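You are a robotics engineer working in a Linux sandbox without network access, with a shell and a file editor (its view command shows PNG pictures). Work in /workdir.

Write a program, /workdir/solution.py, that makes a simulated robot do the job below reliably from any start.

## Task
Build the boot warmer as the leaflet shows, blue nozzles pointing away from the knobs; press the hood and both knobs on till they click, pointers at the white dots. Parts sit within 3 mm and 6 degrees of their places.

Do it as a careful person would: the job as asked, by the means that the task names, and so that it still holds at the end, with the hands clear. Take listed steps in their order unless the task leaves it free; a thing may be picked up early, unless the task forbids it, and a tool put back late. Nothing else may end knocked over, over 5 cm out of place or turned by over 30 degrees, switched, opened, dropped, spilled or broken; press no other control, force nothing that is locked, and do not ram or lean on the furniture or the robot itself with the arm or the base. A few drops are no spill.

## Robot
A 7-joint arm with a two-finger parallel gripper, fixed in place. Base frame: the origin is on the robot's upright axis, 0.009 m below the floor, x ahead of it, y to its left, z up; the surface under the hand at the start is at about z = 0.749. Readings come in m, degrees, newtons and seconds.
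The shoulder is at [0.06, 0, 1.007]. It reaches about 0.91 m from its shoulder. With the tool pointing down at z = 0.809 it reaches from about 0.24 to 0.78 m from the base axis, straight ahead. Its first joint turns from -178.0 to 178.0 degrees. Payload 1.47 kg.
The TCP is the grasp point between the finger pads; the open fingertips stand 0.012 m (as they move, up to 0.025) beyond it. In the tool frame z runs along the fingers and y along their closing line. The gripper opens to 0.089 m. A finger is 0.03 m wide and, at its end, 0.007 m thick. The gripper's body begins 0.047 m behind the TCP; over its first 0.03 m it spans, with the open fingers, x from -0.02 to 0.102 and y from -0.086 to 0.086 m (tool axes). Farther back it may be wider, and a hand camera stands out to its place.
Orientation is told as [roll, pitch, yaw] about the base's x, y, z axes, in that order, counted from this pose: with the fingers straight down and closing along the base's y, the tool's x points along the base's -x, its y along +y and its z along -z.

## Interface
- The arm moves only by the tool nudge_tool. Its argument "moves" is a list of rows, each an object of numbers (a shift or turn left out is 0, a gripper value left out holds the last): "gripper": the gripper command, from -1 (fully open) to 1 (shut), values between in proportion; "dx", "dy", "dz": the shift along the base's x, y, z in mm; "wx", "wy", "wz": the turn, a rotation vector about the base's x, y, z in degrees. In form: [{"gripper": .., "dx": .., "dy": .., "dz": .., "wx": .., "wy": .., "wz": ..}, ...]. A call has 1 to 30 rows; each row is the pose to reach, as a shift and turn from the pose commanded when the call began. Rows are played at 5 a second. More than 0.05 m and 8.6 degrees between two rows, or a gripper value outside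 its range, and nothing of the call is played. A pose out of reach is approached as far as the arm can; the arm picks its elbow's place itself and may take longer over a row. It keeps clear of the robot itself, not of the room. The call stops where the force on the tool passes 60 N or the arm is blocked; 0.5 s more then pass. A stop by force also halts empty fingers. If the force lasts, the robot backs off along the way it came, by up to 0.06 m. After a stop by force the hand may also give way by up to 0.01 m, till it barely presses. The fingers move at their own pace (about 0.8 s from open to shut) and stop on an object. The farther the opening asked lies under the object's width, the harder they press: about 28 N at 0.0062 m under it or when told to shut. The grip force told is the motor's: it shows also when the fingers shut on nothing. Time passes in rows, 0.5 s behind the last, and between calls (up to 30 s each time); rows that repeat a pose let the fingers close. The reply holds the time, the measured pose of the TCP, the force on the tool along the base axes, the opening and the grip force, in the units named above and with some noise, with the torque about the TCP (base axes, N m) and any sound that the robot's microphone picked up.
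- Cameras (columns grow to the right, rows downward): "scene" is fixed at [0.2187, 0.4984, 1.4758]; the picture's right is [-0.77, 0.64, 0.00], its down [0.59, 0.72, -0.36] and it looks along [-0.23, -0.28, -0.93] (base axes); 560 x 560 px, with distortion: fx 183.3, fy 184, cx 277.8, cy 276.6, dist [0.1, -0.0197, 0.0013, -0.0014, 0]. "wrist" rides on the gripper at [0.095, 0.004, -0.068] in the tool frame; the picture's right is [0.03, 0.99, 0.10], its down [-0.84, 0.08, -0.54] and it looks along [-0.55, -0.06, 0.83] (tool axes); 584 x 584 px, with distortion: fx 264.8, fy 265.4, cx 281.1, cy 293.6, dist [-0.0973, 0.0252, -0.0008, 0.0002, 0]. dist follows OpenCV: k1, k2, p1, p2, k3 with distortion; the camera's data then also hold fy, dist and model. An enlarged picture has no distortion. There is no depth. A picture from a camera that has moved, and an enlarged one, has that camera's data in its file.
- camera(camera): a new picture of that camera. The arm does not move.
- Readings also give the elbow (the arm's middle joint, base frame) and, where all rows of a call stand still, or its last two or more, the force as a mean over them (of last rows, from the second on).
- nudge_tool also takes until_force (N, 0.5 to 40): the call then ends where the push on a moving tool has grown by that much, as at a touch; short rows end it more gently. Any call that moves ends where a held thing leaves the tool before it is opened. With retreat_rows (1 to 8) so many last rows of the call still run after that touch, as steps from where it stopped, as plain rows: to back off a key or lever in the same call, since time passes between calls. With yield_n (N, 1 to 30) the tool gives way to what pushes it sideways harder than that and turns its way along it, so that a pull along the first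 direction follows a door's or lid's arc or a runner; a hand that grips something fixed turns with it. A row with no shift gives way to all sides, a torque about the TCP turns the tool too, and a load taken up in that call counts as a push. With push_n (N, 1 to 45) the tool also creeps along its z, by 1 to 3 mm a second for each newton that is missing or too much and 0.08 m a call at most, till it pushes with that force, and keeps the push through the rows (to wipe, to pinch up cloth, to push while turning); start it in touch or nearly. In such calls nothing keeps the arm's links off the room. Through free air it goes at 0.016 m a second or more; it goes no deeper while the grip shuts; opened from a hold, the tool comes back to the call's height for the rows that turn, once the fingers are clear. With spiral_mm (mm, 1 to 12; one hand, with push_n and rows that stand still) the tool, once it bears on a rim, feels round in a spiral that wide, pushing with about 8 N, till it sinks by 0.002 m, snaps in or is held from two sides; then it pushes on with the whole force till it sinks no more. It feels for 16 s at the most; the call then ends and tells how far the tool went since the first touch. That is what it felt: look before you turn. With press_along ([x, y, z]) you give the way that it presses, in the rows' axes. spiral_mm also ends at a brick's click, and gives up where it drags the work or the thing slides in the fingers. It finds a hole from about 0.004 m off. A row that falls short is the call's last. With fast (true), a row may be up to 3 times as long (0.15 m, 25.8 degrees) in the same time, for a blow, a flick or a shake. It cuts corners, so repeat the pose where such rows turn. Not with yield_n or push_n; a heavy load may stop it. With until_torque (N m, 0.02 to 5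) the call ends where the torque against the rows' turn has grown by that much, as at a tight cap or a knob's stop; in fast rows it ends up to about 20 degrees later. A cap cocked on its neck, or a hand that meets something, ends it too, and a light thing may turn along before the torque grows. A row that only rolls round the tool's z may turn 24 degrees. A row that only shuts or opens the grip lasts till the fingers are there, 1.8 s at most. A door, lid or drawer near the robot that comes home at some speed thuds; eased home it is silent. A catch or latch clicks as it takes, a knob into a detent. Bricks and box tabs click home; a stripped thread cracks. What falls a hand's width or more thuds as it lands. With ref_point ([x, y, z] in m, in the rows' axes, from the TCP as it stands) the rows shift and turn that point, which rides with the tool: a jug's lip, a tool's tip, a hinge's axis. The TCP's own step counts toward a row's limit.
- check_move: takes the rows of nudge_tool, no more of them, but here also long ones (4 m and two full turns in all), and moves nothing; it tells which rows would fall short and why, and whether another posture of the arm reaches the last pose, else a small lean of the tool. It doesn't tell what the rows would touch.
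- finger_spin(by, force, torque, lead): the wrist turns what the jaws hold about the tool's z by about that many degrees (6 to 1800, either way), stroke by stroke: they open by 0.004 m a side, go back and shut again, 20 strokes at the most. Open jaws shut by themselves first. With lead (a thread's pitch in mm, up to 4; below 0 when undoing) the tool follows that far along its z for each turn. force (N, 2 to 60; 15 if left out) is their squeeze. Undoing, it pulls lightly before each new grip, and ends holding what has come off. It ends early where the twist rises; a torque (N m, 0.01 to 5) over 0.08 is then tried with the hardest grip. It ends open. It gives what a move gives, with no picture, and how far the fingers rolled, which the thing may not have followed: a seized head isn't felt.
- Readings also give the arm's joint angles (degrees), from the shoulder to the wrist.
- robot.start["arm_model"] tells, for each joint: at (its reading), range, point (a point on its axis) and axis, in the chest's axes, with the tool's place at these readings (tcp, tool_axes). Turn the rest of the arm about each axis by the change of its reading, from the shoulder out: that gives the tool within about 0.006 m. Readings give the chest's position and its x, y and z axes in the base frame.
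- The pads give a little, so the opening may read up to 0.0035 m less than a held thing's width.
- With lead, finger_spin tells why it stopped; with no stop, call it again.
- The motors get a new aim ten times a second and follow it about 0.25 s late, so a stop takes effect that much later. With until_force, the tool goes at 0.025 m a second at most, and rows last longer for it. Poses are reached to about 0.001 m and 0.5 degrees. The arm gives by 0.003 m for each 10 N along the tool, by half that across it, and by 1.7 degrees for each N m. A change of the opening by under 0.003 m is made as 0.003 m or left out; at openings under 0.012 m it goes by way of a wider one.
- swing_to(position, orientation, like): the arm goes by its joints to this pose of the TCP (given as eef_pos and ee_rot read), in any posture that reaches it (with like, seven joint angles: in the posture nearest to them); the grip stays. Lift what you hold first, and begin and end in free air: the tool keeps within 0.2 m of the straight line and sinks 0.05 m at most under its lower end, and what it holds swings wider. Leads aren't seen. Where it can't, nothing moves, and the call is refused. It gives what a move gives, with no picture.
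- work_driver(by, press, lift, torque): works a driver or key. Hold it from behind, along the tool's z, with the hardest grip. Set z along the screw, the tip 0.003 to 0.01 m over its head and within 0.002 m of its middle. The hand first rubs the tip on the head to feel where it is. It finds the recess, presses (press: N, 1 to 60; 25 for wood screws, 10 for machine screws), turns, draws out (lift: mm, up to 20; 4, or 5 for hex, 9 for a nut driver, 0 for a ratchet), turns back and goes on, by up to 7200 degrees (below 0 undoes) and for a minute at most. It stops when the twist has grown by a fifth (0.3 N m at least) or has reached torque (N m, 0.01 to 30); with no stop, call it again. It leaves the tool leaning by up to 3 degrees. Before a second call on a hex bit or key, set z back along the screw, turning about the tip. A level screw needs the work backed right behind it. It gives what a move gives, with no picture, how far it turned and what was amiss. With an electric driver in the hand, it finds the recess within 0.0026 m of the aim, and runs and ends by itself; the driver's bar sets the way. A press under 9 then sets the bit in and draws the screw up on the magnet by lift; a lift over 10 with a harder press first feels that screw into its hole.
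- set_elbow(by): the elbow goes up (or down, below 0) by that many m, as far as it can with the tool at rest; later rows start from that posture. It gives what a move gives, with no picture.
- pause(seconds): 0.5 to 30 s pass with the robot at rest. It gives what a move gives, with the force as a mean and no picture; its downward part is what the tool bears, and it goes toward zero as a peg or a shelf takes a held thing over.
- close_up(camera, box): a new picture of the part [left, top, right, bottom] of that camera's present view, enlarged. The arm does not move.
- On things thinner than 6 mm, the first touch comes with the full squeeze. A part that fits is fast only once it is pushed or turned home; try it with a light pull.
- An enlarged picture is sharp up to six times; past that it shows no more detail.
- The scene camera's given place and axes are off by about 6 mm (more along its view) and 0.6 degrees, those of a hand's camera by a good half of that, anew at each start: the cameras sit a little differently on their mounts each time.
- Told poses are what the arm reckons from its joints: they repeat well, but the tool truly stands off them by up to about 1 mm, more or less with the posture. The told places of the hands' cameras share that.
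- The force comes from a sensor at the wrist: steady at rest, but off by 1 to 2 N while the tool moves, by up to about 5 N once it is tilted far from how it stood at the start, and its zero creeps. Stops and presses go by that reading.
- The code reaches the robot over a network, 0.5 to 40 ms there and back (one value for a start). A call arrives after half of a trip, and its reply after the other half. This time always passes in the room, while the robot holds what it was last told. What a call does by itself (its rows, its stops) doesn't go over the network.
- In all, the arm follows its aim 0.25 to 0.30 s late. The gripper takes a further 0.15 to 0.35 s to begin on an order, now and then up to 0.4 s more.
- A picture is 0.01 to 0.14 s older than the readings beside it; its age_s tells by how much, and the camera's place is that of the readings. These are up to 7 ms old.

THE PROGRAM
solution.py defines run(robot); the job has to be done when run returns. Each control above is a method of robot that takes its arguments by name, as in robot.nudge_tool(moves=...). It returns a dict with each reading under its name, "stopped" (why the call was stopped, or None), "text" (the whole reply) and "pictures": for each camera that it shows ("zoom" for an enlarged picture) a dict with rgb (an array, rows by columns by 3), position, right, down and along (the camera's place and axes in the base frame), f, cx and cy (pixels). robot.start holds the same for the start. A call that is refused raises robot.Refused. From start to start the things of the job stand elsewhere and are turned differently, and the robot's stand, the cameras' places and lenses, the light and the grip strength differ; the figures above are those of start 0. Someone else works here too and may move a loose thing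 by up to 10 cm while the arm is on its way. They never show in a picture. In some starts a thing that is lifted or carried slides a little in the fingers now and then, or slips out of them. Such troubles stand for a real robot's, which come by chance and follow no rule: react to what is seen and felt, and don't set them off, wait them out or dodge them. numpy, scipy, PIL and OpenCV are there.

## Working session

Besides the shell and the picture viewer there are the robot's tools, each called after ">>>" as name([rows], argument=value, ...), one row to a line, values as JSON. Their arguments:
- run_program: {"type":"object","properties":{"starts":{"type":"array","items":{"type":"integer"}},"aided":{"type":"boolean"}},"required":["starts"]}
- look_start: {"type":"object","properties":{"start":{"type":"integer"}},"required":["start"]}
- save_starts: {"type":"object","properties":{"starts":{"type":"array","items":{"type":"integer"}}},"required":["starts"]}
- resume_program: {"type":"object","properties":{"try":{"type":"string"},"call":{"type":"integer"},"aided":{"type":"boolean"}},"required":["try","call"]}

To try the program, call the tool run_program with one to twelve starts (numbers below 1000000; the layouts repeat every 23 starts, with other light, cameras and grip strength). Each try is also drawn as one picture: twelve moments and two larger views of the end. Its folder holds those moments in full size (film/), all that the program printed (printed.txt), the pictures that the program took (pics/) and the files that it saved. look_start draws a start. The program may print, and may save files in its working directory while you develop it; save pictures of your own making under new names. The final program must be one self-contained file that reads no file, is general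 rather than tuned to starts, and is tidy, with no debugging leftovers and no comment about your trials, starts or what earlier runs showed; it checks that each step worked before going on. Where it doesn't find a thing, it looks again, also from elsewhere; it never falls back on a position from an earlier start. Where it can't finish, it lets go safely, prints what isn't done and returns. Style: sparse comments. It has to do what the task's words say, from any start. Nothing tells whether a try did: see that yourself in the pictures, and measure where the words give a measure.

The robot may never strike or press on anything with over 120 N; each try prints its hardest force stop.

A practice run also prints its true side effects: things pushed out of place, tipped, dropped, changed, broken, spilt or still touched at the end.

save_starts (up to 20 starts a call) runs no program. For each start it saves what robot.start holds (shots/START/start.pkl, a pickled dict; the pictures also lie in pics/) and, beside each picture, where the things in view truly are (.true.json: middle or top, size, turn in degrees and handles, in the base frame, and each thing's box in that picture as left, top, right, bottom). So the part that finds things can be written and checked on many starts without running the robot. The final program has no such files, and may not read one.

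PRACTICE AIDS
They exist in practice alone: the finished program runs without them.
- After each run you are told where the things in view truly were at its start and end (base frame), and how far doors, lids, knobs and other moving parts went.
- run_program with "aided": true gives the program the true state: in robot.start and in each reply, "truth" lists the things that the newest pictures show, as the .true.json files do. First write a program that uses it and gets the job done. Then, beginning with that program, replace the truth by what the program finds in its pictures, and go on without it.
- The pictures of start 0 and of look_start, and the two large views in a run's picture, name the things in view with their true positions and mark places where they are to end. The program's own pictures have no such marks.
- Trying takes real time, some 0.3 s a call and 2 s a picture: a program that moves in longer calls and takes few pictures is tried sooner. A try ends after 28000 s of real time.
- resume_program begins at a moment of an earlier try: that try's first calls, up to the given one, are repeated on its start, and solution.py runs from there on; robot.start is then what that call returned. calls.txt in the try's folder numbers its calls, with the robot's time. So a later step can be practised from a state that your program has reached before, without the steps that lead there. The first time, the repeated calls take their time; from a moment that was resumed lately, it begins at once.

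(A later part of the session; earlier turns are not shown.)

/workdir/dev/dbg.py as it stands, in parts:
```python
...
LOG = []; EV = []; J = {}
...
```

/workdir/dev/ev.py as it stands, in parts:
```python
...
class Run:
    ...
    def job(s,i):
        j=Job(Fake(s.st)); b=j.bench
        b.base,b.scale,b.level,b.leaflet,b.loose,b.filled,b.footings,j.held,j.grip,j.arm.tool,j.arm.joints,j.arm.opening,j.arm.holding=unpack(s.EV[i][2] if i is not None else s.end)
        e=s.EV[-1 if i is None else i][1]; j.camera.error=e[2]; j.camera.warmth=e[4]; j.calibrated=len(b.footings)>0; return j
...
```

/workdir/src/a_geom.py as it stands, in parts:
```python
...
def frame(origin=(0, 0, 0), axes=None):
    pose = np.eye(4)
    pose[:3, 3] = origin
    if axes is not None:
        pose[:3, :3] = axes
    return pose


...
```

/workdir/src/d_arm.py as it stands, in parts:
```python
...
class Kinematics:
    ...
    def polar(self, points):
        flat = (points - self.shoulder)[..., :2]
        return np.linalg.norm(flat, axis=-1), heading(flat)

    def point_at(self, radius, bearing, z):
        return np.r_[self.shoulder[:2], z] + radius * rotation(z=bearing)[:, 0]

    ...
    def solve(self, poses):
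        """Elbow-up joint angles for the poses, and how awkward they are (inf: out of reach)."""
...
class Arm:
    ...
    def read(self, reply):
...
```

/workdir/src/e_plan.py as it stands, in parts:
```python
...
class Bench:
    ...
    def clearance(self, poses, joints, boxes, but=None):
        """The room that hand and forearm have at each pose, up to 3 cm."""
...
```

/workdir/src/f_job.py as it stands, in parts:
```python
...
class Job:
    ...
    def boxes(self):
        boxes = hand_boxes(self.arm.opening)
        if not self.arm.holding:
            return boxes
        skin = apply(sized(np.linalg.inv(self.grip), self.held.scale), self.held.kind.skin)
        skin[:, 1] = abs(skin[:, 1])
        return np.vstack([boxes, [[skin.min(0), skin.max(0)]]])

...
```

>>> run_program(starts=[46,58,59,60,61,62], aided=true)

```text
start 46: the program ran to its end; ended at 790 s after 589 calls; force stops 0; side effects: none; picture: runs/015_start46/film.png
truly, at the start (base frame, m): blower base middle [0.301, 0.466, 0.786], turned -38.0 degrees; air pipe middle [-0.046, 0.474, 0.796], turned 134.0 degrees; air pipe middle [0.006, 0.636, 0.796], turned -84.0 degrees; air pipe middle [0.017, 0.501, 0.796], turned -49.0 degrees; air pipe middle [0.532, 0.376, 0.796], turned -24.0 degrees; air pipe middle [0.439, 0.584, 0.796], turned -30.0 degrees; air pipe middle [0.44, 0.207, 0.796], turned 118.0 degrees; glove nozzle middle [-0.026, 0.729, 0.79], turned 0.0 degrees; boot nozzle middle [0.551, 0.454, 0.786], turned 34.0 degrees; glove nozzle middle [0.159, 0.63, 0.79], turned -46.0 degrees; boot nozzle middle [0.549, 0.203, 0.786], turned -116.0 degrees; air filter middle [0.203, 0.363, 0.767], turned -1.0 degrees; scent cartridge middle [0.196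, 0.296, 0.768], turned 86.0 degrees; filter hood middle [0.334, 0.251, 0.77], turned -168.0 degrees; timer knob middle [0.452, 0.133, 0.758], turned 141.0 degrees; heat knob middle [0.295, 0.204, 0.758], turned 57.0 degrees
truly, at the end (base frame, m): blower base middle [0.301, 0.466, 0.786], turned -38.0 degrees; air pipe middle [0.245, 0.566, 0.928], turned 111.0 degrees; air pipe middle [0.3, 0.522, 0.852], turned -122.0 degrees; air pipe middle [0.411, 0.434, 0.852], turned -102.0 degrees; air pipe middle [0.355, 0.478, 0.852], turned 13.0 degrees; air pipe middle [0.245, 0.566, 0.852], turned -8.0 degrees; air pipe middle [0.411, 0.434, 0.928], turned -160.0 degrees; glove nozzle middle [0.3, 0.522, 0.922], turned -23.0 degrees; boot nozzle middle [0.252, 0.575, 0.994], turned -38.0 degrees; glove nozzle middle [0.355, 0.479, 0.922], turned -54.0 degrees; boot nozzle middle [0.418, 0.443, 0.994], turned -38.0 degrees; air filter middle [0.191, 0.499, 0.824], turned -35.0 degrees; scent cartridge middle [0.253, 0.451, 0.825], turned 77.0 degrees; filter hood middle [0.192, 0.499, 0.827], turned -146.0 degrees; timer knob middle [0.313, 0.403, 0.816], turned -37.0 degrees; heat knob middle [0.364, 0.362, 0.816], turned -37.0 degrees
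0.09 0.15 0.29] tilt 0.6 m0.93 [0s]
  adopt_base #585 True base [301.58 466.94 749.52] yaw -38.5 s 1.0091 err [-2.47  4.55  9.77 -0.14  0.12  0.01] n7 [7s]
  review #585 bo0.87/-0 bo0.88/0 gl0.81/-0 gl0.79/-0 he0.76/-0 ti0.73/1 sc0.70/0 fi0.84/-0 [0s]
  choose  miss [] next 
  locate_parts #585 loose 0 filled 15 [0s]
                                                                                                                                                                                                                                                                                                                                                                                                                                                                                                                                                                                                                                                                                                                                                                                                                                                                                                                                                                                                                                                                                                                                                                                                                                                                                                                                                                                                                                                                                                                                                                                                                                                                                                                                                                                                                                                                                                                                                                                                                                                                                
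END filled 15 calls 589 t 790 cpu 83 | worst [1.94 0.56 1.  ] air pipe [ 1.94 -0.56  0.  ] air pipe [ 1.94 -0.31  0.  ] boot nozzle [ 1.82 -0.06  0.  ] | fingers missed air filter

start 58: the program ran to its end; ended at 990 s after 747 calls; force stops 0; side effects: none; picture: runs/015_start58/film.png
truly, at the start (base frame, m): blower base middle [0.531, 0.311, 0.766], turned -63.0 degrees; air pipe middle [0.511, 0.115, 0.775], turned -17.0 degrees; air pipe middle [0.665, 0.33, 0.775], turned 146.0 degrees; air pipe middle [0.557, 0.503, 0.775], turned -72.0 degrees; air pipe middle [0.539, -0.16, 0.775], turned 29.0 degrees; air pipe middle [0.362, 0.635, 0.775], turned -149.0 degrees; air pipe middle [0.204, 0.493, 0.775], turned -148.0 degrees; glove nozzle middle [0.867, 0.066, 0.769], turned -79.0 degrees; boot nozzle middle [0.772, -0.046, 0.765], turned 114.0 degrees; glove nozzle middle [0.711, 0.183, 0.769], turned -174.0 degrees; boot nozzle middle [0.356, 0.481, 0.765], turned 155.0 degrees; air filter middle [0.409, 0.198, 0.748], turned -116.0 degrees; scent cartridge middle [0.369, 0.332, 0.749], turned -100.0 degrees; filter hood middle [0.319, 0.182, 0.751], turned 57.0 degrees; timer knob middle [0.586, 0.01, 0.739], turned -130.0 degrees; heat knob middle [0.632, 0.0, 0.739], turned -94.0 degrees
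truly, at the end (base frame, m): blower base middle [0.532, 0.312, 0.766], turned -63.0 degrees; air pipe middle [0.611, 0.24, 0.898], turned 40.0 degrees; air pipe middle [0.582, 0.3, 0.827], turned -158.0 degrees; air pipe middle [0.523, 0.418, 0.827], turned 30.0 degrees; air pipe middle [0.523, 0.418, 0.898], turned -34.0 degrees; air pipe middle [0.552, 0.359, 0.827], turned 141.0 degrees; air pipe middle [0.612, 0.24, 0.827], turned -46.0 degrees; glove nozzle middle [0.552, 0.359, 0.892], turned -25.0 degrees; boot nozzle middle [0.621, 0.245, 0.96], turned -64.0 degrees; glove nozzle middle [0.582, 0.3, 0.892], turned 157.0 degrees; boot nozzle middle [0.533, 0.423, 0.96], turned -64.0 degrees; air filter middle [0.452, 0.383, 0.8], turned -133.0 degrees; scent cartridge middle [0.484, 0.318, 0.802], turned -164.0 degrees; filter hood middle [0.452, 0.382, 0.804], turned -172.0 degrees; timer knob middle [0.516, 0.253, 0.793], turned -64.0 degrees; heat knob middle [0.544, 0.198, 0.793], turned -63.0 degrees
81 [0s]
  adopt_base #743 True base [531.98 311.83 730.58] yaw -63.5 s 0.9424 err [-3.44  0.51 -6.16 -0.08  0.03 -0.03] n7 [7s]
  review #743 bo0.88/-1 bo0.89/-2 gl0.78/0 gl0.78/-0 ti0.76/-2 he0.80/0 sc0.71/0 fi0.85/0 [0s]
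  choose  miss [] next 
  locate_parts #743 loose 0 filled 15 [0s]
                                                                                                                                                                                                                                                                                                                                                                                                                                                                                                                                                                                                                                                                                                                                                                                                                                                                                                                                                                                                                                                                                                                                                                                                                                                                                                                                                                                                                                                                                                                                                                                                                                                                                                                                                                                                                                                                                                                                                                                                                                                                                
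END filled 15 calls 747 t 990 cpu 151 | worst [2.15 0.83 1.  ] air pipe [1.75 0.17 0.  ] air pipe [ 2.15 -0.58  0.  ] boot nozzle [ 1.72 -0.33 -1.  ] | part slipped out of fingers; part slipped out of fingers

start 59: the program ran to its end; ended at 748 s after 563 calls; force stops 0; side effects: none; picture: runs/015_start59/film.png
truly, at the start (base frame, m): blower base middle [0.435, 0.326, 0.779], turned 111.0 degrees; air pipe middle [0.578, 0.386, 0.789], turned 163.0 degrees; air pipe middle [0.111, 0.607, 0.789], turned -64.0 degrees; air pipe middle [0.551, 0.13, 0.789], turned 89.0 degrees; air pipe middle [0.624, 0.2, 0.789], turned -138.0 degrees; air pipe middle [0.151, 0.513, 0.789], turned -74.0 degrees; air pipe middle [0.644, -0.049, 0.789], turned 52.0 degrees; glove nozzle middle [0.274, 0.566, 0.783], turned 176.0 degrees; boot nozzle middle [0.238, 0.727, 0.779], turned 51.0 degrees; glove nozzle middle [0.732, 0.129, 0.783], turned -161.0 degrees; boot nozzle middle [0.5, -0.01, 0.779], turned 2.0 degrees; air filter middle [0.33, 0.239, 0.761], turned 88.0 degrees; scent cartridge middle [0.177, 0.466, 0.762], turned -120.0 degrees; filter hood middle [0.231, 0.295, 0.764], turned 151.0 degrees; timer knob middle [0.407, 0.036, 0.752], turned -68.0 degrees; heat knob middle [0.375, 0.116, 0.752], turned -54.0 degrees
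truly, at the end (base frame, m): blower base middle [0.435, 0.326, 0.779], turned 111.0 degrees; air pipe middle [0.36, 0.409, 0.844], turned -69.0 degrees; air pipe middle [0.384, 0.343, 0.844], turned 93.0 degrees; air pipe middle [0.434, 0.215, 0.918], turned -25.0 degrees; air pipe middle [0.409, 0.279, 0.844], turned -11.0 degrees; air pipe middle [0.36, 0.409, 0.918], turned 51.0 degrees; air pipe middle [0.434, 0.216, 0.844], turned 163.0 degrees; glove nozzle middle [0.41, 0.28, 0.912], turned 17.0 degrees; boot nozzle middle [0.35, 0.404, 0.982], turned 111.0 degrees; glove nozzle middle [0.385, 0.343, 0.912], turned 99.0 degrees; boot nozzle middle [0.424, 0.211, 0.982], turned 111.0 degrees; scent cartridge middle [0.484, 0.316, 0.817], turned -9.0 degrees; filter hood middle [0.511, 0.245, 0.819], turned -54.0 degrees; timer knob middle [0.457, 0.385, 0.808], turned 113.0 degrees; heat knob middle [0.434, 0.445, 0.808], turned 111.0 degrees
.67  0.87] click False q[ 24.  -5.   5. 120.   1.  67.   7.] [0s]
  measure_seated #509 boot nozzle [0.15 0.19 0.04] tilt 0.3 m0.88 [0s]
  adopt_base #544 True base [436.3  326.17 743.2 ] yaw 111.0 s 0.9819 err [ 3.34 -1.72  9.18 -0.25  0.07 -0.21] n7 [7s]
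  review #559 bo0.80/-0 bo0.74/0 gl0.77/-0 gl0.78/-0 he!0.67/-5 he0.92/-0 ti0.55/-2 sc0.66/-0 fi0.75/-0 [1s]
  choose  miss [] next 
  locate_parts #559 loose 0 filled 15 [0s]
                                                                                                                                                                                                                                                                                                                                                                                                                                                                                                                                                                                                                                                                                                                                                                                                                                                                                                                                                                                                                                                                                                                                                                                                                                                                                                                                                                                                                                                                                                                                                                                                                                                                                                                                                                                                                                                                                                                                                                                                                                                                                
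END filled 15 calls 563 t 748 cpu 71 | worst [1.54 0.93 2.  ]  |

start 60: the program ran to its end; ended at 769 s after 561 calls; force stops 0; side effects: none; picture: runs/015_start60/film.png
truly, at the start (base frame, m): blower base middle [0.435, -0.461, 0.785], turned -139.0 degrees; air pipe middle [0.403, -0.226, 0.794], turned 5.0 degrees; air pipe middle [0.182, -0.63, 0.794], turned 162.0 degrees; air pipe middle [0.848, -0.231, 0.794], turned 86.0 degrees; air pipe middle [0.129, -0.454, 0.794], turned -92.0 degrees; air pipe middle [0.658, -0.206, 0.794], turned -162.0 degrees; air pipe middle [0.133, -0.755, 0.794], turned 176.0 degrees; glove nozzle middle [0.46, -0.188, 0.788], turned 18.0 degrees; boot nozzle middle [0.3, -0.605, 0.785], turned 9.0 degrees; glove nozzle middle [0.261, -0.238, 0.788], turned -37.0 degrees; boot nozzle middle [0.573, -0.228, 0.785], turned -53.0 degrees; air filter middle [0.379, -0.28, 0.766], turned -177.0 degrees; scent cartridge middle [0.202, -0.307, 0.767], turned 158.0 degrees; filter hood middle [0.307, -0.341, 0.769], turned 165.0 degrees; timer knob middle [0.084, -0.553, 0.758], turned -150.0 degrees; heat knob middle [0.24, -0.325, 0.758], turned 169.0 degrees
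truly, at the end (base frame, m): blower base middle [0.435, -0.461, 0.785], turned -139.0 degrees; air pipe middle [0.54, -0.425, 0.923], turned -119.0 degrees; air pipe middle [0.437, -0.515, 0.849], turned 175.0 degrees; air pipe middle [0.385, -0.56, 0.849], turned 8.0 degrees; air pipe middle [0.385, -0.56, 0.923], turned -82.0 degrees; air pipe middle [0.488, -0.47, 0.849], turned 60.0 degrees; air pipe middle [0.54, -0.424, 0.849], turned 172.0 degrees; glove nozzle middle [0.437, -0.515, 0.917], turned 14.0 degrees; boot nozzle middle [0.394, -0.568, 0.987], turned -137.0 degrees; glove nozzle middle [0.489, -0.47, 0.917], turned 20.0 degrees; boot nozzle middle [0.547, -0.433, 0.987], turned -138.0 degrees; air filter middle [0.485, -0.362, 0.821], turned 44.0 degrees; scent cartridge middle [0.429, -0.413, 0.822], turned 19.0 degrees; filter hood middle [0.485, -0.363, 0.824], turned 117.0 degrees; timer knob middle [0.373, -0.461, 0.813], turned -140.0 degrees; heat knob middle [0.325, -0.503, 0.813], turned -139.0 degrees
9.  78.   2.] [0s]
  measure_seated #532 boot nozzle [0.39 0.02 0.16] tilt 0.1 m0.92 [0s]
  adopt_base #557 True base [ 436.07 -461.25  749.96] yaw -138.5 s 0.9768 err [-1.26  1.29 -6.93  0.13  0.06 -0.04] n5 [5s]
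  review #557 bo0.86/0 bo0.84/1 gl0.78/0 gl0.79/-0 he0.80/-2 ti0.76/-4 sc0.77/-0 fi0.86/0 [0s]
  choose  miss [] next 
  locate_parts #557 loose 0 filled 15 [0s]
                                                                                                                                                                                                                                                                                                                                                                                                                                                                                                                                                                                                                                                                                                                                                                                                                                                                                                                                                                                                                                                                                                                                                                                                                                                                                                                                                                                                                                                                                                                                                                                                                                                                                                                                                                                                                                                                                                                                                                                                                                                                                
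END filled 15 calls 561 t 769 cpu 87 | worst [2.05 1.12 2.  ] boot nozzle [ 2.05 -0.88  2.  ] | no clear way; no clear way

start 61: the program ran to its end; ended at 1224 s after 854 calls; force stops 0; side effects: none; picture: runs/015_start61/film.png
truly, at the start (base frame, m): blower base middle [0.466, 0.325, 0.779], turned -57.0 degrees; air pipe middle [0.192, 0.501, 0.789], turned 153.0 degrees; air pipe middle [0.214, 0.728, 0.789], turned 76.0 degrees; air pipe middle [0.357, 0.687, 0.789], turned -42.0 degrees; air pipe middle [0.345, 0.212, 0.789], turned -63.0 degrees; air pipe middle [0.599, 0.03, 0.789], turned -17.0 degrees; air pipe middle [0.384, 0.541, 0.789], turned -148.0 degrees; glove nozzle middle [0.648, -0.001, 0.783], turned 126.0 degrees; boot nozzle middle [0.277, 0.247, 0.779], turned 79.0 degrees; glove nozzle middle [0.68, 0.112, 0.783], turned 53.0 degrees; boot nozzle middle [0.61, 0.168, 0.779], turned 125.0 degrees; air filter middle [0.313, 0.317, 0.759], turned 118.0 degrees; scent cartridge middle [0.221, 0.445, 0.76], turned 100.0 degrees; filter hood middle [0.225, 0.328, 0.762], turned -49.0 degrees; timer knob middle [0.351, 0.128, 0.749], turned 147.0 degrees; heat knob middle [0.468, 0.037, 0.749], turned 167.0 degrees
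truly, at the end (base frame, m): blower base middle [0.466, 0.325, 0.779], turned -57.0 degrees; air pipe middle [0.442, 0.444, 0.93], turned 111.0 degrees; air pipe middle [0.484, 0.382, 0.849], turned 49.0 degrees; air pipe middle [0.442, 0.445, 0.849], turned 82.0 degrees; air pipe middle [0.565, 0.256, 0.93], turned -90.0 degrees; air pipe middle [0.524, 0.319, 0.849], turned -57.0 degrees; air pipe middle [0.565, 0.255, 0.849], turned 8.0 degrees; glove nozzle middle [0.524, 0.319, 0.924], turned 150.0 degrees; boot nozzle middle [0.576, 0.263, 1.0], turned -58.0 degrees; glove nozzle middle [0.483, 0.382, 0.924], turned 42.0 degrees; boot nozzle middle [0.453, 0.451, 1.0], turned -56.0 degrees; air filter middle [0.367, 0.395, 0.819], turned 62.0 degrees; scent cartridge middle [0.412, 0.326, 0.82], turned 58.0 degrees; filter hood middle [0.367, 0.395, 0.822], turned -76.0 degrees; timer knob middle [0.456, 0.258, 0.81], turned -58.0 degrees; heat knob middle [0.495, 0.199, 0.81], turned -56.0 degrees
e base [466.5  325.37 739.82] yaw -56.9 s 1.0769 err [-3.81 -1.7   4.67  0.07  0.24 -0.14] n7 [7s]
  review #850 bo0.85/-0 bo0.86/0 gl0.84/-0 gl0.78/-0 ti0.76/-2 he0.78/2 sc0.71/0 fi0.83/0 [0s]
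  choose  miss [] next 
  locate_parts #850 loose 0 filled 15 [0s]
                                                                                                                                                                                                                                                                                                                                                                                                                                                                                                                                                                                                                                                                                                                                                                                                                                                                                                                                                                                                                                                                                                                                                                                                                                                                                                                                                                                                                                                                                                                                                                                                                                                                                                                                                                                                                                                                                                                                                                                                                                                                                
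END filled 15 calls 854 t 1224 cpu 341 | worst [1.54 1.89 1.  ] timer knob [ 0.8   1.89 -1.  ] heat knob [0.8  1.89 1.  ] | fingers missed filter hood; part slipped out of fingers; part slipped out of fingers; part slipped out of fingers

start 62: the program ran to its end; ended at 952 s after 673 calls; force stops 0; side effects: wr boot0 is still touched; picture: runs/015_start62/film.png
truly, at the start (base frame, m): blower base middle [0.524, -0.033, 0.77], turned -93.0 degrees; air pipe middle [0.423, 0.293, 0.779], turned -161.0 degrees; air pipe middle [0.526, 0.323, 0.779], turned 59.0 degrees; air pipe middle [0.406, 0.193, 0.779], turned -138.0 degrees; air pipe middle [0.681, -0.082, 0.779], turned -6.0 degrees; air pipe middle [0.558, -0.448, 0.779], turned 91.0 degrees; air pipe middle [0.545, 0.202, 0.779], turned 60.0 degrees; glove nozzle middle [0.469, -0.437, 0.773], turned 137.0 degrees; boot nozzle middle [0.757, 0.247, 0.77], turned -152.0 degrees; glove nozzle middle [0.369, -0.193, 0.773], turned -20.0 degrees; boot nozzle middle [0.635, -0.275, 0.77], turned -87.0 degrees; air filter middle [0.324, -0.011, 0.751], turned -149.0 degrees; scent cartridge middle [0.558, -0.22, 0.752], turned 116.0 degrees; filter hood middle [0.489, 0.442, 0.754], turned 158.0 degrees; timer knob middle [0.464, -0.275, 0.743], turned -165.0 degrees; heat knob middle [0.351, -0.11, 0.743], turned 49.0 degrees
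truly, at the end (base frame, m): blower base middle [0.524, -0.033, 0.77], turned -93.0 degrees; air pipe middle [0.567, -0.001, 0.834], turned -179.0 degrees; air pipe middle [0.57, 0.066, 0.834], turned 177.0 degrees; air pipe middle [0.57, 0.066, 0.907], turned -110.0 degrees; air pipe middle [0.56, -0.138, 0.834], turned -98.0 degrees; air pipe middle [0.561, -0.137, 0.907], turned 116.0 degrees; air pipe middle [0.564, -0.07, 0.834], turned 27.0 degrees; glove nozzle middle [0.564, -0.069, 0.901], turned 149.0 degrees; boot nozzle middle [0.758, 0.246, 0.83], turned -153.0 degrees; glove nozzle middle [0.568, -0.001, 0.901], turned -98.0 degrees; boot nozzle middle [0.635, -0.275, 0.77], turned -87.0 degrees; scent cartridge middle [0.485, -0.005, 0.807], turned 69.0 degrees; filter hood middle [0.488, 0.07, 0.809], turned -169.0 degrees; timer knob middle [0.481, -0.078, 0.798], turned -92.0 degrees; heat knob middle [0.478, -0.141, 0.798], turned -93.0 degrees; leaflet middle [0.819, -0.003, 0.864], turned -86.0 degrees
at [752.1  256.12 769.66] tilt 0 [1s]
  let_go #673 None [1s]
While withdrawing: no clear way.
                                                                                                                                                                                                                                                                                                                                                                                                                                                                                                                                                                                                                                                                                                                                                                                                                                                                                                                                                                                                                                                                                                                                                                                                                                                                                                            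                                                                                                                                                                                                                                                                                                                                                                                                                                                                                                                                                                                                                                                                                                                                                                    
END filled 13 calls 673 t 952 cpu 189 | worst [262.75 200.51  59.  ] boot nozzle [ 262.75 -200.51  -59.  ] boot nozzle [ 152.65 -200.51    6.  ] | part slipped out of fingers; arm was stopped; part slipped out of fingers; part slipped out of fingers; no clear way; no clear way; no clear way; no clear way; no clear way; no clear way; no clear way; no clear way; no clear way; no clear way; no clear way
```

```bash
cd /workdir && cat > dev/log.sh <<'E'
#!/bin/bash
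# usage: log.sh run [before] [after] [pattern]
grep -v '^ *$' /workdir/runs/*$1/printed.txt | grep -v 'adopt\|locate_parts\|  review\|measure_seat ' | sed -E 's/ \[[0-9]s\]$//; s/ +/ /g; s/(choose) ([a-z]{2}[0-9.]+ )+/\1 .. /' | grep -B${2:-3} -A${3:-3} -E "${4:-Looking|While|REFUSED|Traceback}" | cut -c1-170 | uniq
E
chmod +x dev/log.sh; dev/log.sh 015_start46 3 3; echo ====; dev/log.sh 015_start60 2 2;  echo ====; dev/log.sh 015_start62 2 9
```

```text
 choose .. miss [] next 
 next_part #61 == air filter r0.39 b68 tilt -0 t66
 inspect #67 [-0.04 -1.07 -0.04 0.04 0.01 0.02] m0.83
Looking again: the fingers missed the air filter.
 choose .. miss [] next 
 next_part #107 == air filter r0.42 b79 tilt -0 t128
 inspect #112 [ 0.19 -0.47 0.29 -0.02 -0. -0.01] m0.92
====
Looking again: no clear way.
 choose .. miss [] next 
 next_part #66 == air filter r0.42 b-41 tilt -0 t90
====
 inspect #78 [ 0.22 0.95 0.07 -0.1 0.02 0.01] m0.93
 #82 t114 {} p[489.2 441.5 840.7] F[-0.2 0.1 -0.6] o41.2 stopped in row 5: the held thing left the tool
Looking again: the part slipped out of the fingers.
 #83 t114 {} p[489.4 441.7 846.6] F[-0.6 -0.1 -0.1] o0.0 stopped in row 1: the held thing left the tool
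Looking again: the arm was stopped.
 choose .. miss [] next 
 next_part #118 == filter hood r0.56 b58 tilt -0 t147
 inspect #124 [ 0.65 -0.12 40.68 -0.14 -179.94 0.03] m0.89
 inspect #129 [ 0.25 0.19 0.02 0.07 -0.02 -0.19] m0.83
 measure_grip #139 [-1.16 0.23 0.35 -0.01 -1.14 -0.21] m0.77
 put_down #143 at [374.91 450.02 761.01] tilt 90
 next_part #143 == filter hood r0.55 b55 tilt 50 t199
 inspect #148 [-0.59 0.59 -1.26 -0.5 -0.2 0. ] m0.84
 measure_grip #159 [-0.37 0.04 0.55 -0. -0.12 0.09] m0.70
--
 inspect #318 [-0.18 0.16 0.14 -0.08 -0.05 0. ] m0.83
 #323 t418 {} p[ 557.9 -447.8 916.7] F[-0.1 0.3 0. ] o0.0 heard: thud | stopped in row 2: the held thing left the tool
Looking again: the part slipped out of the fingers.
 choose .. miss ['glove nozzle', 'air pipe'] next glove 0.56
 choose .. miss ['glove nozzle'] next 
 confirm #378 glove nozzle True at [ 468.7 -437.84 774.31] tilt 0 m0.82
 choose miss ['air pipe', 'air pipe'] next 
 confirm #378 air pipe False False
 choose pi~0.58 miss ['air pipe'] next air pi0.41 air pi0.37
 confirm #393 air pipe True at [ 488.43 -390.42 753.05] tilt 90 m0.74
 next_part #393 == air pipe r0.63 b-8 tilt -0 t522
 inspect #399 [ 0.03 0.14 0.06 -0.01 -0.04 0.06] m0.84
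--
 inspect #425 [ 0.68 0.45 -0.16 0. -0.01 0.01] m0.84
 #429 t586 {} p[525.4 323. 856.9] F[-0.1 0.4 -0.2] o0.0 stopped in row 5: the held thing left the tool
Looking again: the part slipped out of the fingers.
 choose .. miss ['glove nozzle', 'air pipe'] next glove 0.59
 choose .. miss ['glove nozzle'] next 
 confirm #484 glove nozzle True at [ 468.62 -437.84 774. ] tilt 0 m0.84
 choose miss ['air pipe', 'air pipe'] next 
 confirm #484 air pipe False False
 choose pi~0.60 miss ['air pipe'] next air pi0.39 air pi0.37
 confirm #499 air pipe True at [ 488.6 -390.43 753.29] tilt 90 m0.78
 next_part #499 == air pipe r0.57 b35 tilt -0 t690
 inspect #505 [ 0.53 0.6 -0.1 0.02 -0.02 0.01] m0.83
--
 next_part #664 == boot nozzle r0.74 b20 tilt 30 t936
 inspect #669 [-1.32 -0.08 0.01 0.07 -0. 0.67] m0.93
Looking again: no clear way.
 put_down #673 at [752.1 256.12 769.66] tilt 0
 let_go #673 None
While withdrawing: no clear way.
 put_down #673 at [752.1 256.12 769.66] tilt 0
 let_go #673 None
While withdrawing: no clear way.
 put_down #673 at [752.1 256.12 769.66] tilt 0
 let_go #673 None
While withdrawing: no clear way.
END filled 13 calls 673 t 952 cpu 189 | worst [262.75 200.51 59. ] boot nozzle [ 262.75 -200.51 -59. ] boot nozzle [ 152.65 -200.51 6. ] | part slipped out of fingers; ar
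```

```bash
cd /workdir && dev/log.sh 015_start61 2 22 | grep -v 'choose\|inspect' | head -80
```

```text
 next_part #116 == filter hood r0.37 b63 tilt -0 t157
Looking again: the fingers missed the filter hood.
 next_part #162 == filter hood r0.39 b77 tilt -0 t209
 measure_grip #177 [ 0.33 -0.38 -0.03 -0.26 -0.02 -0. ] m0.87
 insert #183 True foot [0.01 0.25 2.12] click False q[ 60. 16. -8. 120. 2. 45. -132.]
 measure_seated #186 filter hood [0.58 2.02 0. ] tilt 0.1 m0.88
 #203 t266 {} p[366.5 394.1 870. ] F[-2.3 -2. 30.4] o0.0 heard: snap
 press #204 F 30 sank 1.3 of 5.0
 press_home #205 True click True
 measure_seated #206 filter hood [0.35 0.74 0. ] tilt 0.1 m0.92
 next_part #206 == scent cartridge r0.47 b70 tilt -0 t269
 measure_grip #222 [ 0.28 0.18 0.1 -0.09 -0.88 -0.04] m0.90
 press #253 F 10 sank 12.0 of 13.8
 insert #253 True foot [-0.5 1.51 -0.18] click False q[ 61. 12. -18. 124. 5. 45. 141.]
 measure_seated #256 scent cartridge [0.54 0.76 0. ] tilt 0.3 m0.77
 next_part #256 == heat knob r0.41 b5 tilt -0 t322
 measure_grip #273 [ 0.69 0.02 -0.61 -0.02 -0.21 0.5 ] m0.89
 insert #279 True foot [0.24 0.14 2.67] click False q[ 14. 13. 11. 125. -4. 43. -142.]
 measure_seated #282 heat knob [0.08 2.65 1.34] tilt 0.2 m0.92
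 #294 t374 {} p[495.9 199.1 845.3] F[-3.6 -1.8 14.9] o0.0 heard: snap
--
 #367 t483 {} p[ 386.4 585.1 1002.7] F[-0.4 0.3 -0.2] o0.0 heard: thud | stopped in row 12: the held thing left the tool
Looking again: the part slipped out of the fingers.
 confirm #402 air pipe False False
 confirm #417 air pipe True at [483.34 573.26 760.83] tilt 90 m0.81
 confirm #417 air pipe False False
 confirm #432 air pipe True at [180.03 597.09 761.36] tilt 90 m0.85
 next_part #432 == air pipe r0.71 b54 tilt 90 t606
 measure_grip #447 [ 0.01 0.1 0.15 -0. 0.44 0.28] m0.76
 put_down #451 at [404.78 600.75 761.44] tilt 90
 next_part #451 == air pipe r0.69 b60 tilt -105 t642
 measure_grip #472 [ 0.8 -0.2 0.24 0.01 0.1 1.25] m0.91
 insert #478 True foot [0.06 0.36 0.19] click False q[ 6. 53. 21. 78. 37. 83. -130.]
 measure_seated #481 air pipe [0.4 0.57 0. ] tilt 0.2 m0.90
 next_part #481 == air pipe r0.61 b79 tilt -60 t689
 #491 t706 {} p[187.4 616.3 938.1] F[ 0.1 -0.2 -0.5] o0.0 heard: thud | stopped in row 4: the held thing left the tool
Looking again: the part slipped out of the fingers.
 confirm #526 air pipe False False
 confirm #541 air pipe True at [292. 577.66 761.48] tilt 90 m0.85
 next_part #541 == air pipe r0.62 b68 tilt 60 t784
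 measure_grip #558 [-0.95 -0.16 0.2 -0. 0.86 0.33] m0.80
 insert #561 True foot [ 0.4 -0.06 0.25] click False q[ 21. 25. -14. 122. 93. 60. 38.]
 measure_seated #564 air pipe [ 0.2 -0.08 0. ] tilt 0.4 m0.74
 next_part #564 == air pipe r0.54 b3 tilt -0 t820
 measure_grip #579 [ 0.93 0.18 5.27 -0.09 0.21 0.01] m0.85
 measure_grip #585 [-0.28 -0.32 0.05 -0.1 -0.03 0.02] m0.85
 insert #591 True foot [-0.1 -0.02 0.34] click False q[ 29. 23. 6. 102. -3. 54. 108.]
 measure_seated #594 air pipe [0.38 0.38 0. ] tilt 0.2 m0.87
 next_part #594 == glove nozzle r0.63 b10 tilt -30 t860
 measure_grip #609 [-0.53 -0.08 -0.44 0.01 -0.4 0.45] m0.59
 insert #615 True foot [ 0.18 -0.02 -1.01] click False q[ 22. 13. 14. 116. 36. 40. -84.]
 measure_seated #618 glove nozzle [0.23 0.4 0. ] tilt 0.2 m0.90
 next_part #618 == glove nozzle r0.59 b-0 tilt -30 t896
 #628 t915 {} p[ 635.1 7.7 1001.4] F[-1. 0. -0.5] o0.0 heard: thud, thud | stopped in row 7: the held thing left the tool
Looking again: the part slipped out of the fingers.
 confirm #663 glove nozzle False False
 confirm #678 glove nozzle True at [ 575.69 -139.38 759.1 ] tilt 98 m0.86
 next_part #678 == glove nozzle r0.53 b-15 tilt 40 t974
 measure_grip #694 [-0.63 0.04 0.54 -0.02 -0.2 0.87] m0.56
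 insert #696 True foot [0.32 0.21 0.33] click False q[-3. 29. 26. 96. 29. 68. 65.]
 measure_seated #699 glove nozzle [0.23 0.1 0. ] tilt 0.1 m0.83
 next_part #699 == air pipe r0.52 b75 tilt -0 t1006
 measure_grip #714 [ 0.14 0.1 0.09 -0.23 0.05 0.01] m0.85
 insert #720 True foot [0.19 0.63 0.39] click False q[ 56. 24. -8. 88. 4. 68. -91.]
 measure_seated #723 air pipe [0.22 0.4 0. ] tilt 0.3 m0.87
 next_part #723 == air pipe r0.35 b37 tilt -0 t1041
 measure_grip #738 [ 0.33 0.16 -0.21 -0.08 -0.49 -0.02] m0.88
 insert #744 True foot [0.11 0.57 0.07] click False q[28. 19. -1. 95. -0. 65. 69.]
 measure_seated #747 air pipe [0.37 0.27 0. ] tilt 0.0 m0.88
 next_part #747 == boot nozzle r0.59 b17 tilt 20 t1075
```

```bash
cd /workdir && cat > /tmp/a.py <<'E'
exec(open('/workdir/dev/ev.py').read())
R=Run('015_start62'); j=R.job(None); b=j.bench; a=j.arm; boxes=j.boxes()
print(a.tool, a.joints, j.kin.polar(a.tool[:3,3]))
r,be=j.kin.polar(a.tool[:3,3])
for dz in (0,.06,.1,.2):
    o=np.array([frame(j.kin.point_at(r+s,be,a.tool[2,3]+dz),a.tool[:3,:3]) for s in (0,-.02,.03,-.05,.07,-.09,-.14,-.2)])
    q,st=j.kin.solve(o); print(dz,st,b.clearance(o,q,boxes)*1e3, q[0])
print(b.leaflet[:3,3], b.level)
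R=Run('015_start60'); 
for n,name,o,r in R.LOG[:40]:
    if name=='swing_to': print(n,name,np.array(r['eef_pos']),r['joint angles'])
j=R.job(None); print(j.bench.leaflet[:3,3], j.kin.polar(j.bench.leaflet[:3,3]),j.kin.polar(j.bench.base[:3,3]), [e[1][5] for e in R.EV[:14]])
E
python3 /tmp/a.py; grep -v '^ *$' runs/015_start60/printed.txt | head -8 | cut -c1-150
```

```text
[[-0.59  0.73  0.34  0.74]
 [ 0.64  0.68 -0.36  0.26]
 [-0.5   0.   -0.87  0.83]
 [ 0.    0.    0.    1.  ]] [ 29.2  59.4  -0.6  54.6 -32.3  62.1 -89.4] (np.float64(0.7341291927419861), np.float64(21.10182651573667))
0 [0.17 0.    inf 0.    inf 0.   0.   0.  ] [ -0.37 -10.81  16.61  -3.5   30.    16.46  30.    28.12] [ 29.17  59.46  -0.56  54.5  -32.31  62.2  -89.35]
0.06 [0.35 0.    inf 0.    inf 0.   0.   0.  ] [-3.43  0.3   4.14 13.2  27.96 30.   30.   30.  ] [ 29.47  56.1   -0.44  51.02 -30.8   68.23 -92.95]
0.1 [0.6 0.  inf 0.  inf 0.  0.  0. ] [ 6.93 13.98  0.09 30.   18.67 30.   30.   30.  ] [ 29.73  55.45  -0.39  45.94 -29.84  73.32 -95.75]
0.2 [inf inf inf  0. inf  0.  0.  0.] [30.   30.   30.   30.   19.88 30.   30.   30.  ] [  30.72   62.24   -0.9    30.    -27.87   91.53 -104.96]
[ 0.73 -0.01  0.73] 0.7342545772671688
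3 swing_to [ 0.46 -0.01  1.12] [-0.9, -36.8, -0.4, 135.5, 0.0, 53.3, 0.0]
13 swing_to [0.5  0.06 1.12] [7.4, -28.7, 0.1, 130.1, 0.3, 50.5, -0.4]
18 swing_to [ 0.04 -0.44  1.11] [-89.6, -28.6, -2.4, 130.1, -1.4, 50.5, 0.8]
23 swing_to [ 0.19 -0.57  1.12] [-80.1, -1.4, 2.7, 104.8, -0.3, 48.6, 0.3]
28 swing_to [ 0.46 -0.36  1.11] [-41.4, -9.1, -1.2, 113.1, 0.1, 47.9, -0.3]
33 swing_to [ 0.63 -0.08  1.12] [-22.5, -1.4, 14.9, 104.7, 0.6, 48.7, -0.3]
38 swing_to [ 0.44 -0.45  0.96] [-47.7, 22.8, -0.3, 88.5, -5.0, 68.1, -95.0]
43 swing_to [ 0.32 -0.46  0.9 ] [-72.7, 10.2, -0.9, 124.0, 62.3, 50.0, -116.5]
48 swing_to [ 0.44 -0.47  0.94] [-50.5, 31.6, -0.2, 76.8, 0.1, 76.7, 0.4]
53 swing_to [ 0.36 -0.36  0.9 ] [-49.5, -1.1, -0.1, 161.6, 2.4, -30.6, -1.1]
[ 0.6  -0.51  0.75] (np.float64(0.742493499845219), np.float64(-43.864504808424115)) (np.float64(0.5952605201453856), np.float64(-50.80600805272902)) [6, 10, 16, 21, 26, 31, 36, 41, 46, 51, 56, 61, 66, 72]
Looking again: no clear way.
Looking again: no clear way.
  adopt_base #36 True base [ 433.75 -462.96  744.18] yaw -138.8 s 0.9775 err [ 1.6   0.66 -1.67  0.15  0.02  0.19] n5 [0s]
  adopt_base #66 True base [ 435.41 -460.98  749.89] yaw -138.6 s 0.9766 err [-1.23  1.05 -6.71  0.08  0.06 -0.05] n11 [0s]
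  adopt_base #66 True base [ 435.45 -460.95  749.96] yaw -138.6 s 0.9768 err [-1.26  1.29 -6.93  0.13  0.06 -0.04] n11 [0s]
  choose fi0.83 ho0.90 sc0.78 ti0.71 he0.69 pi0.82 pi0.85 pi0.80 pi0.79 pi0.81 pi0.79 gl0.82 gl0.81 bo0.88 bo0.88 miss [] next 
  locate_parts #66 loose 15 filled 0 [11s]
  next_part #66 == air filter r0.42 b-41 tilt -0 t90 [2s]
```

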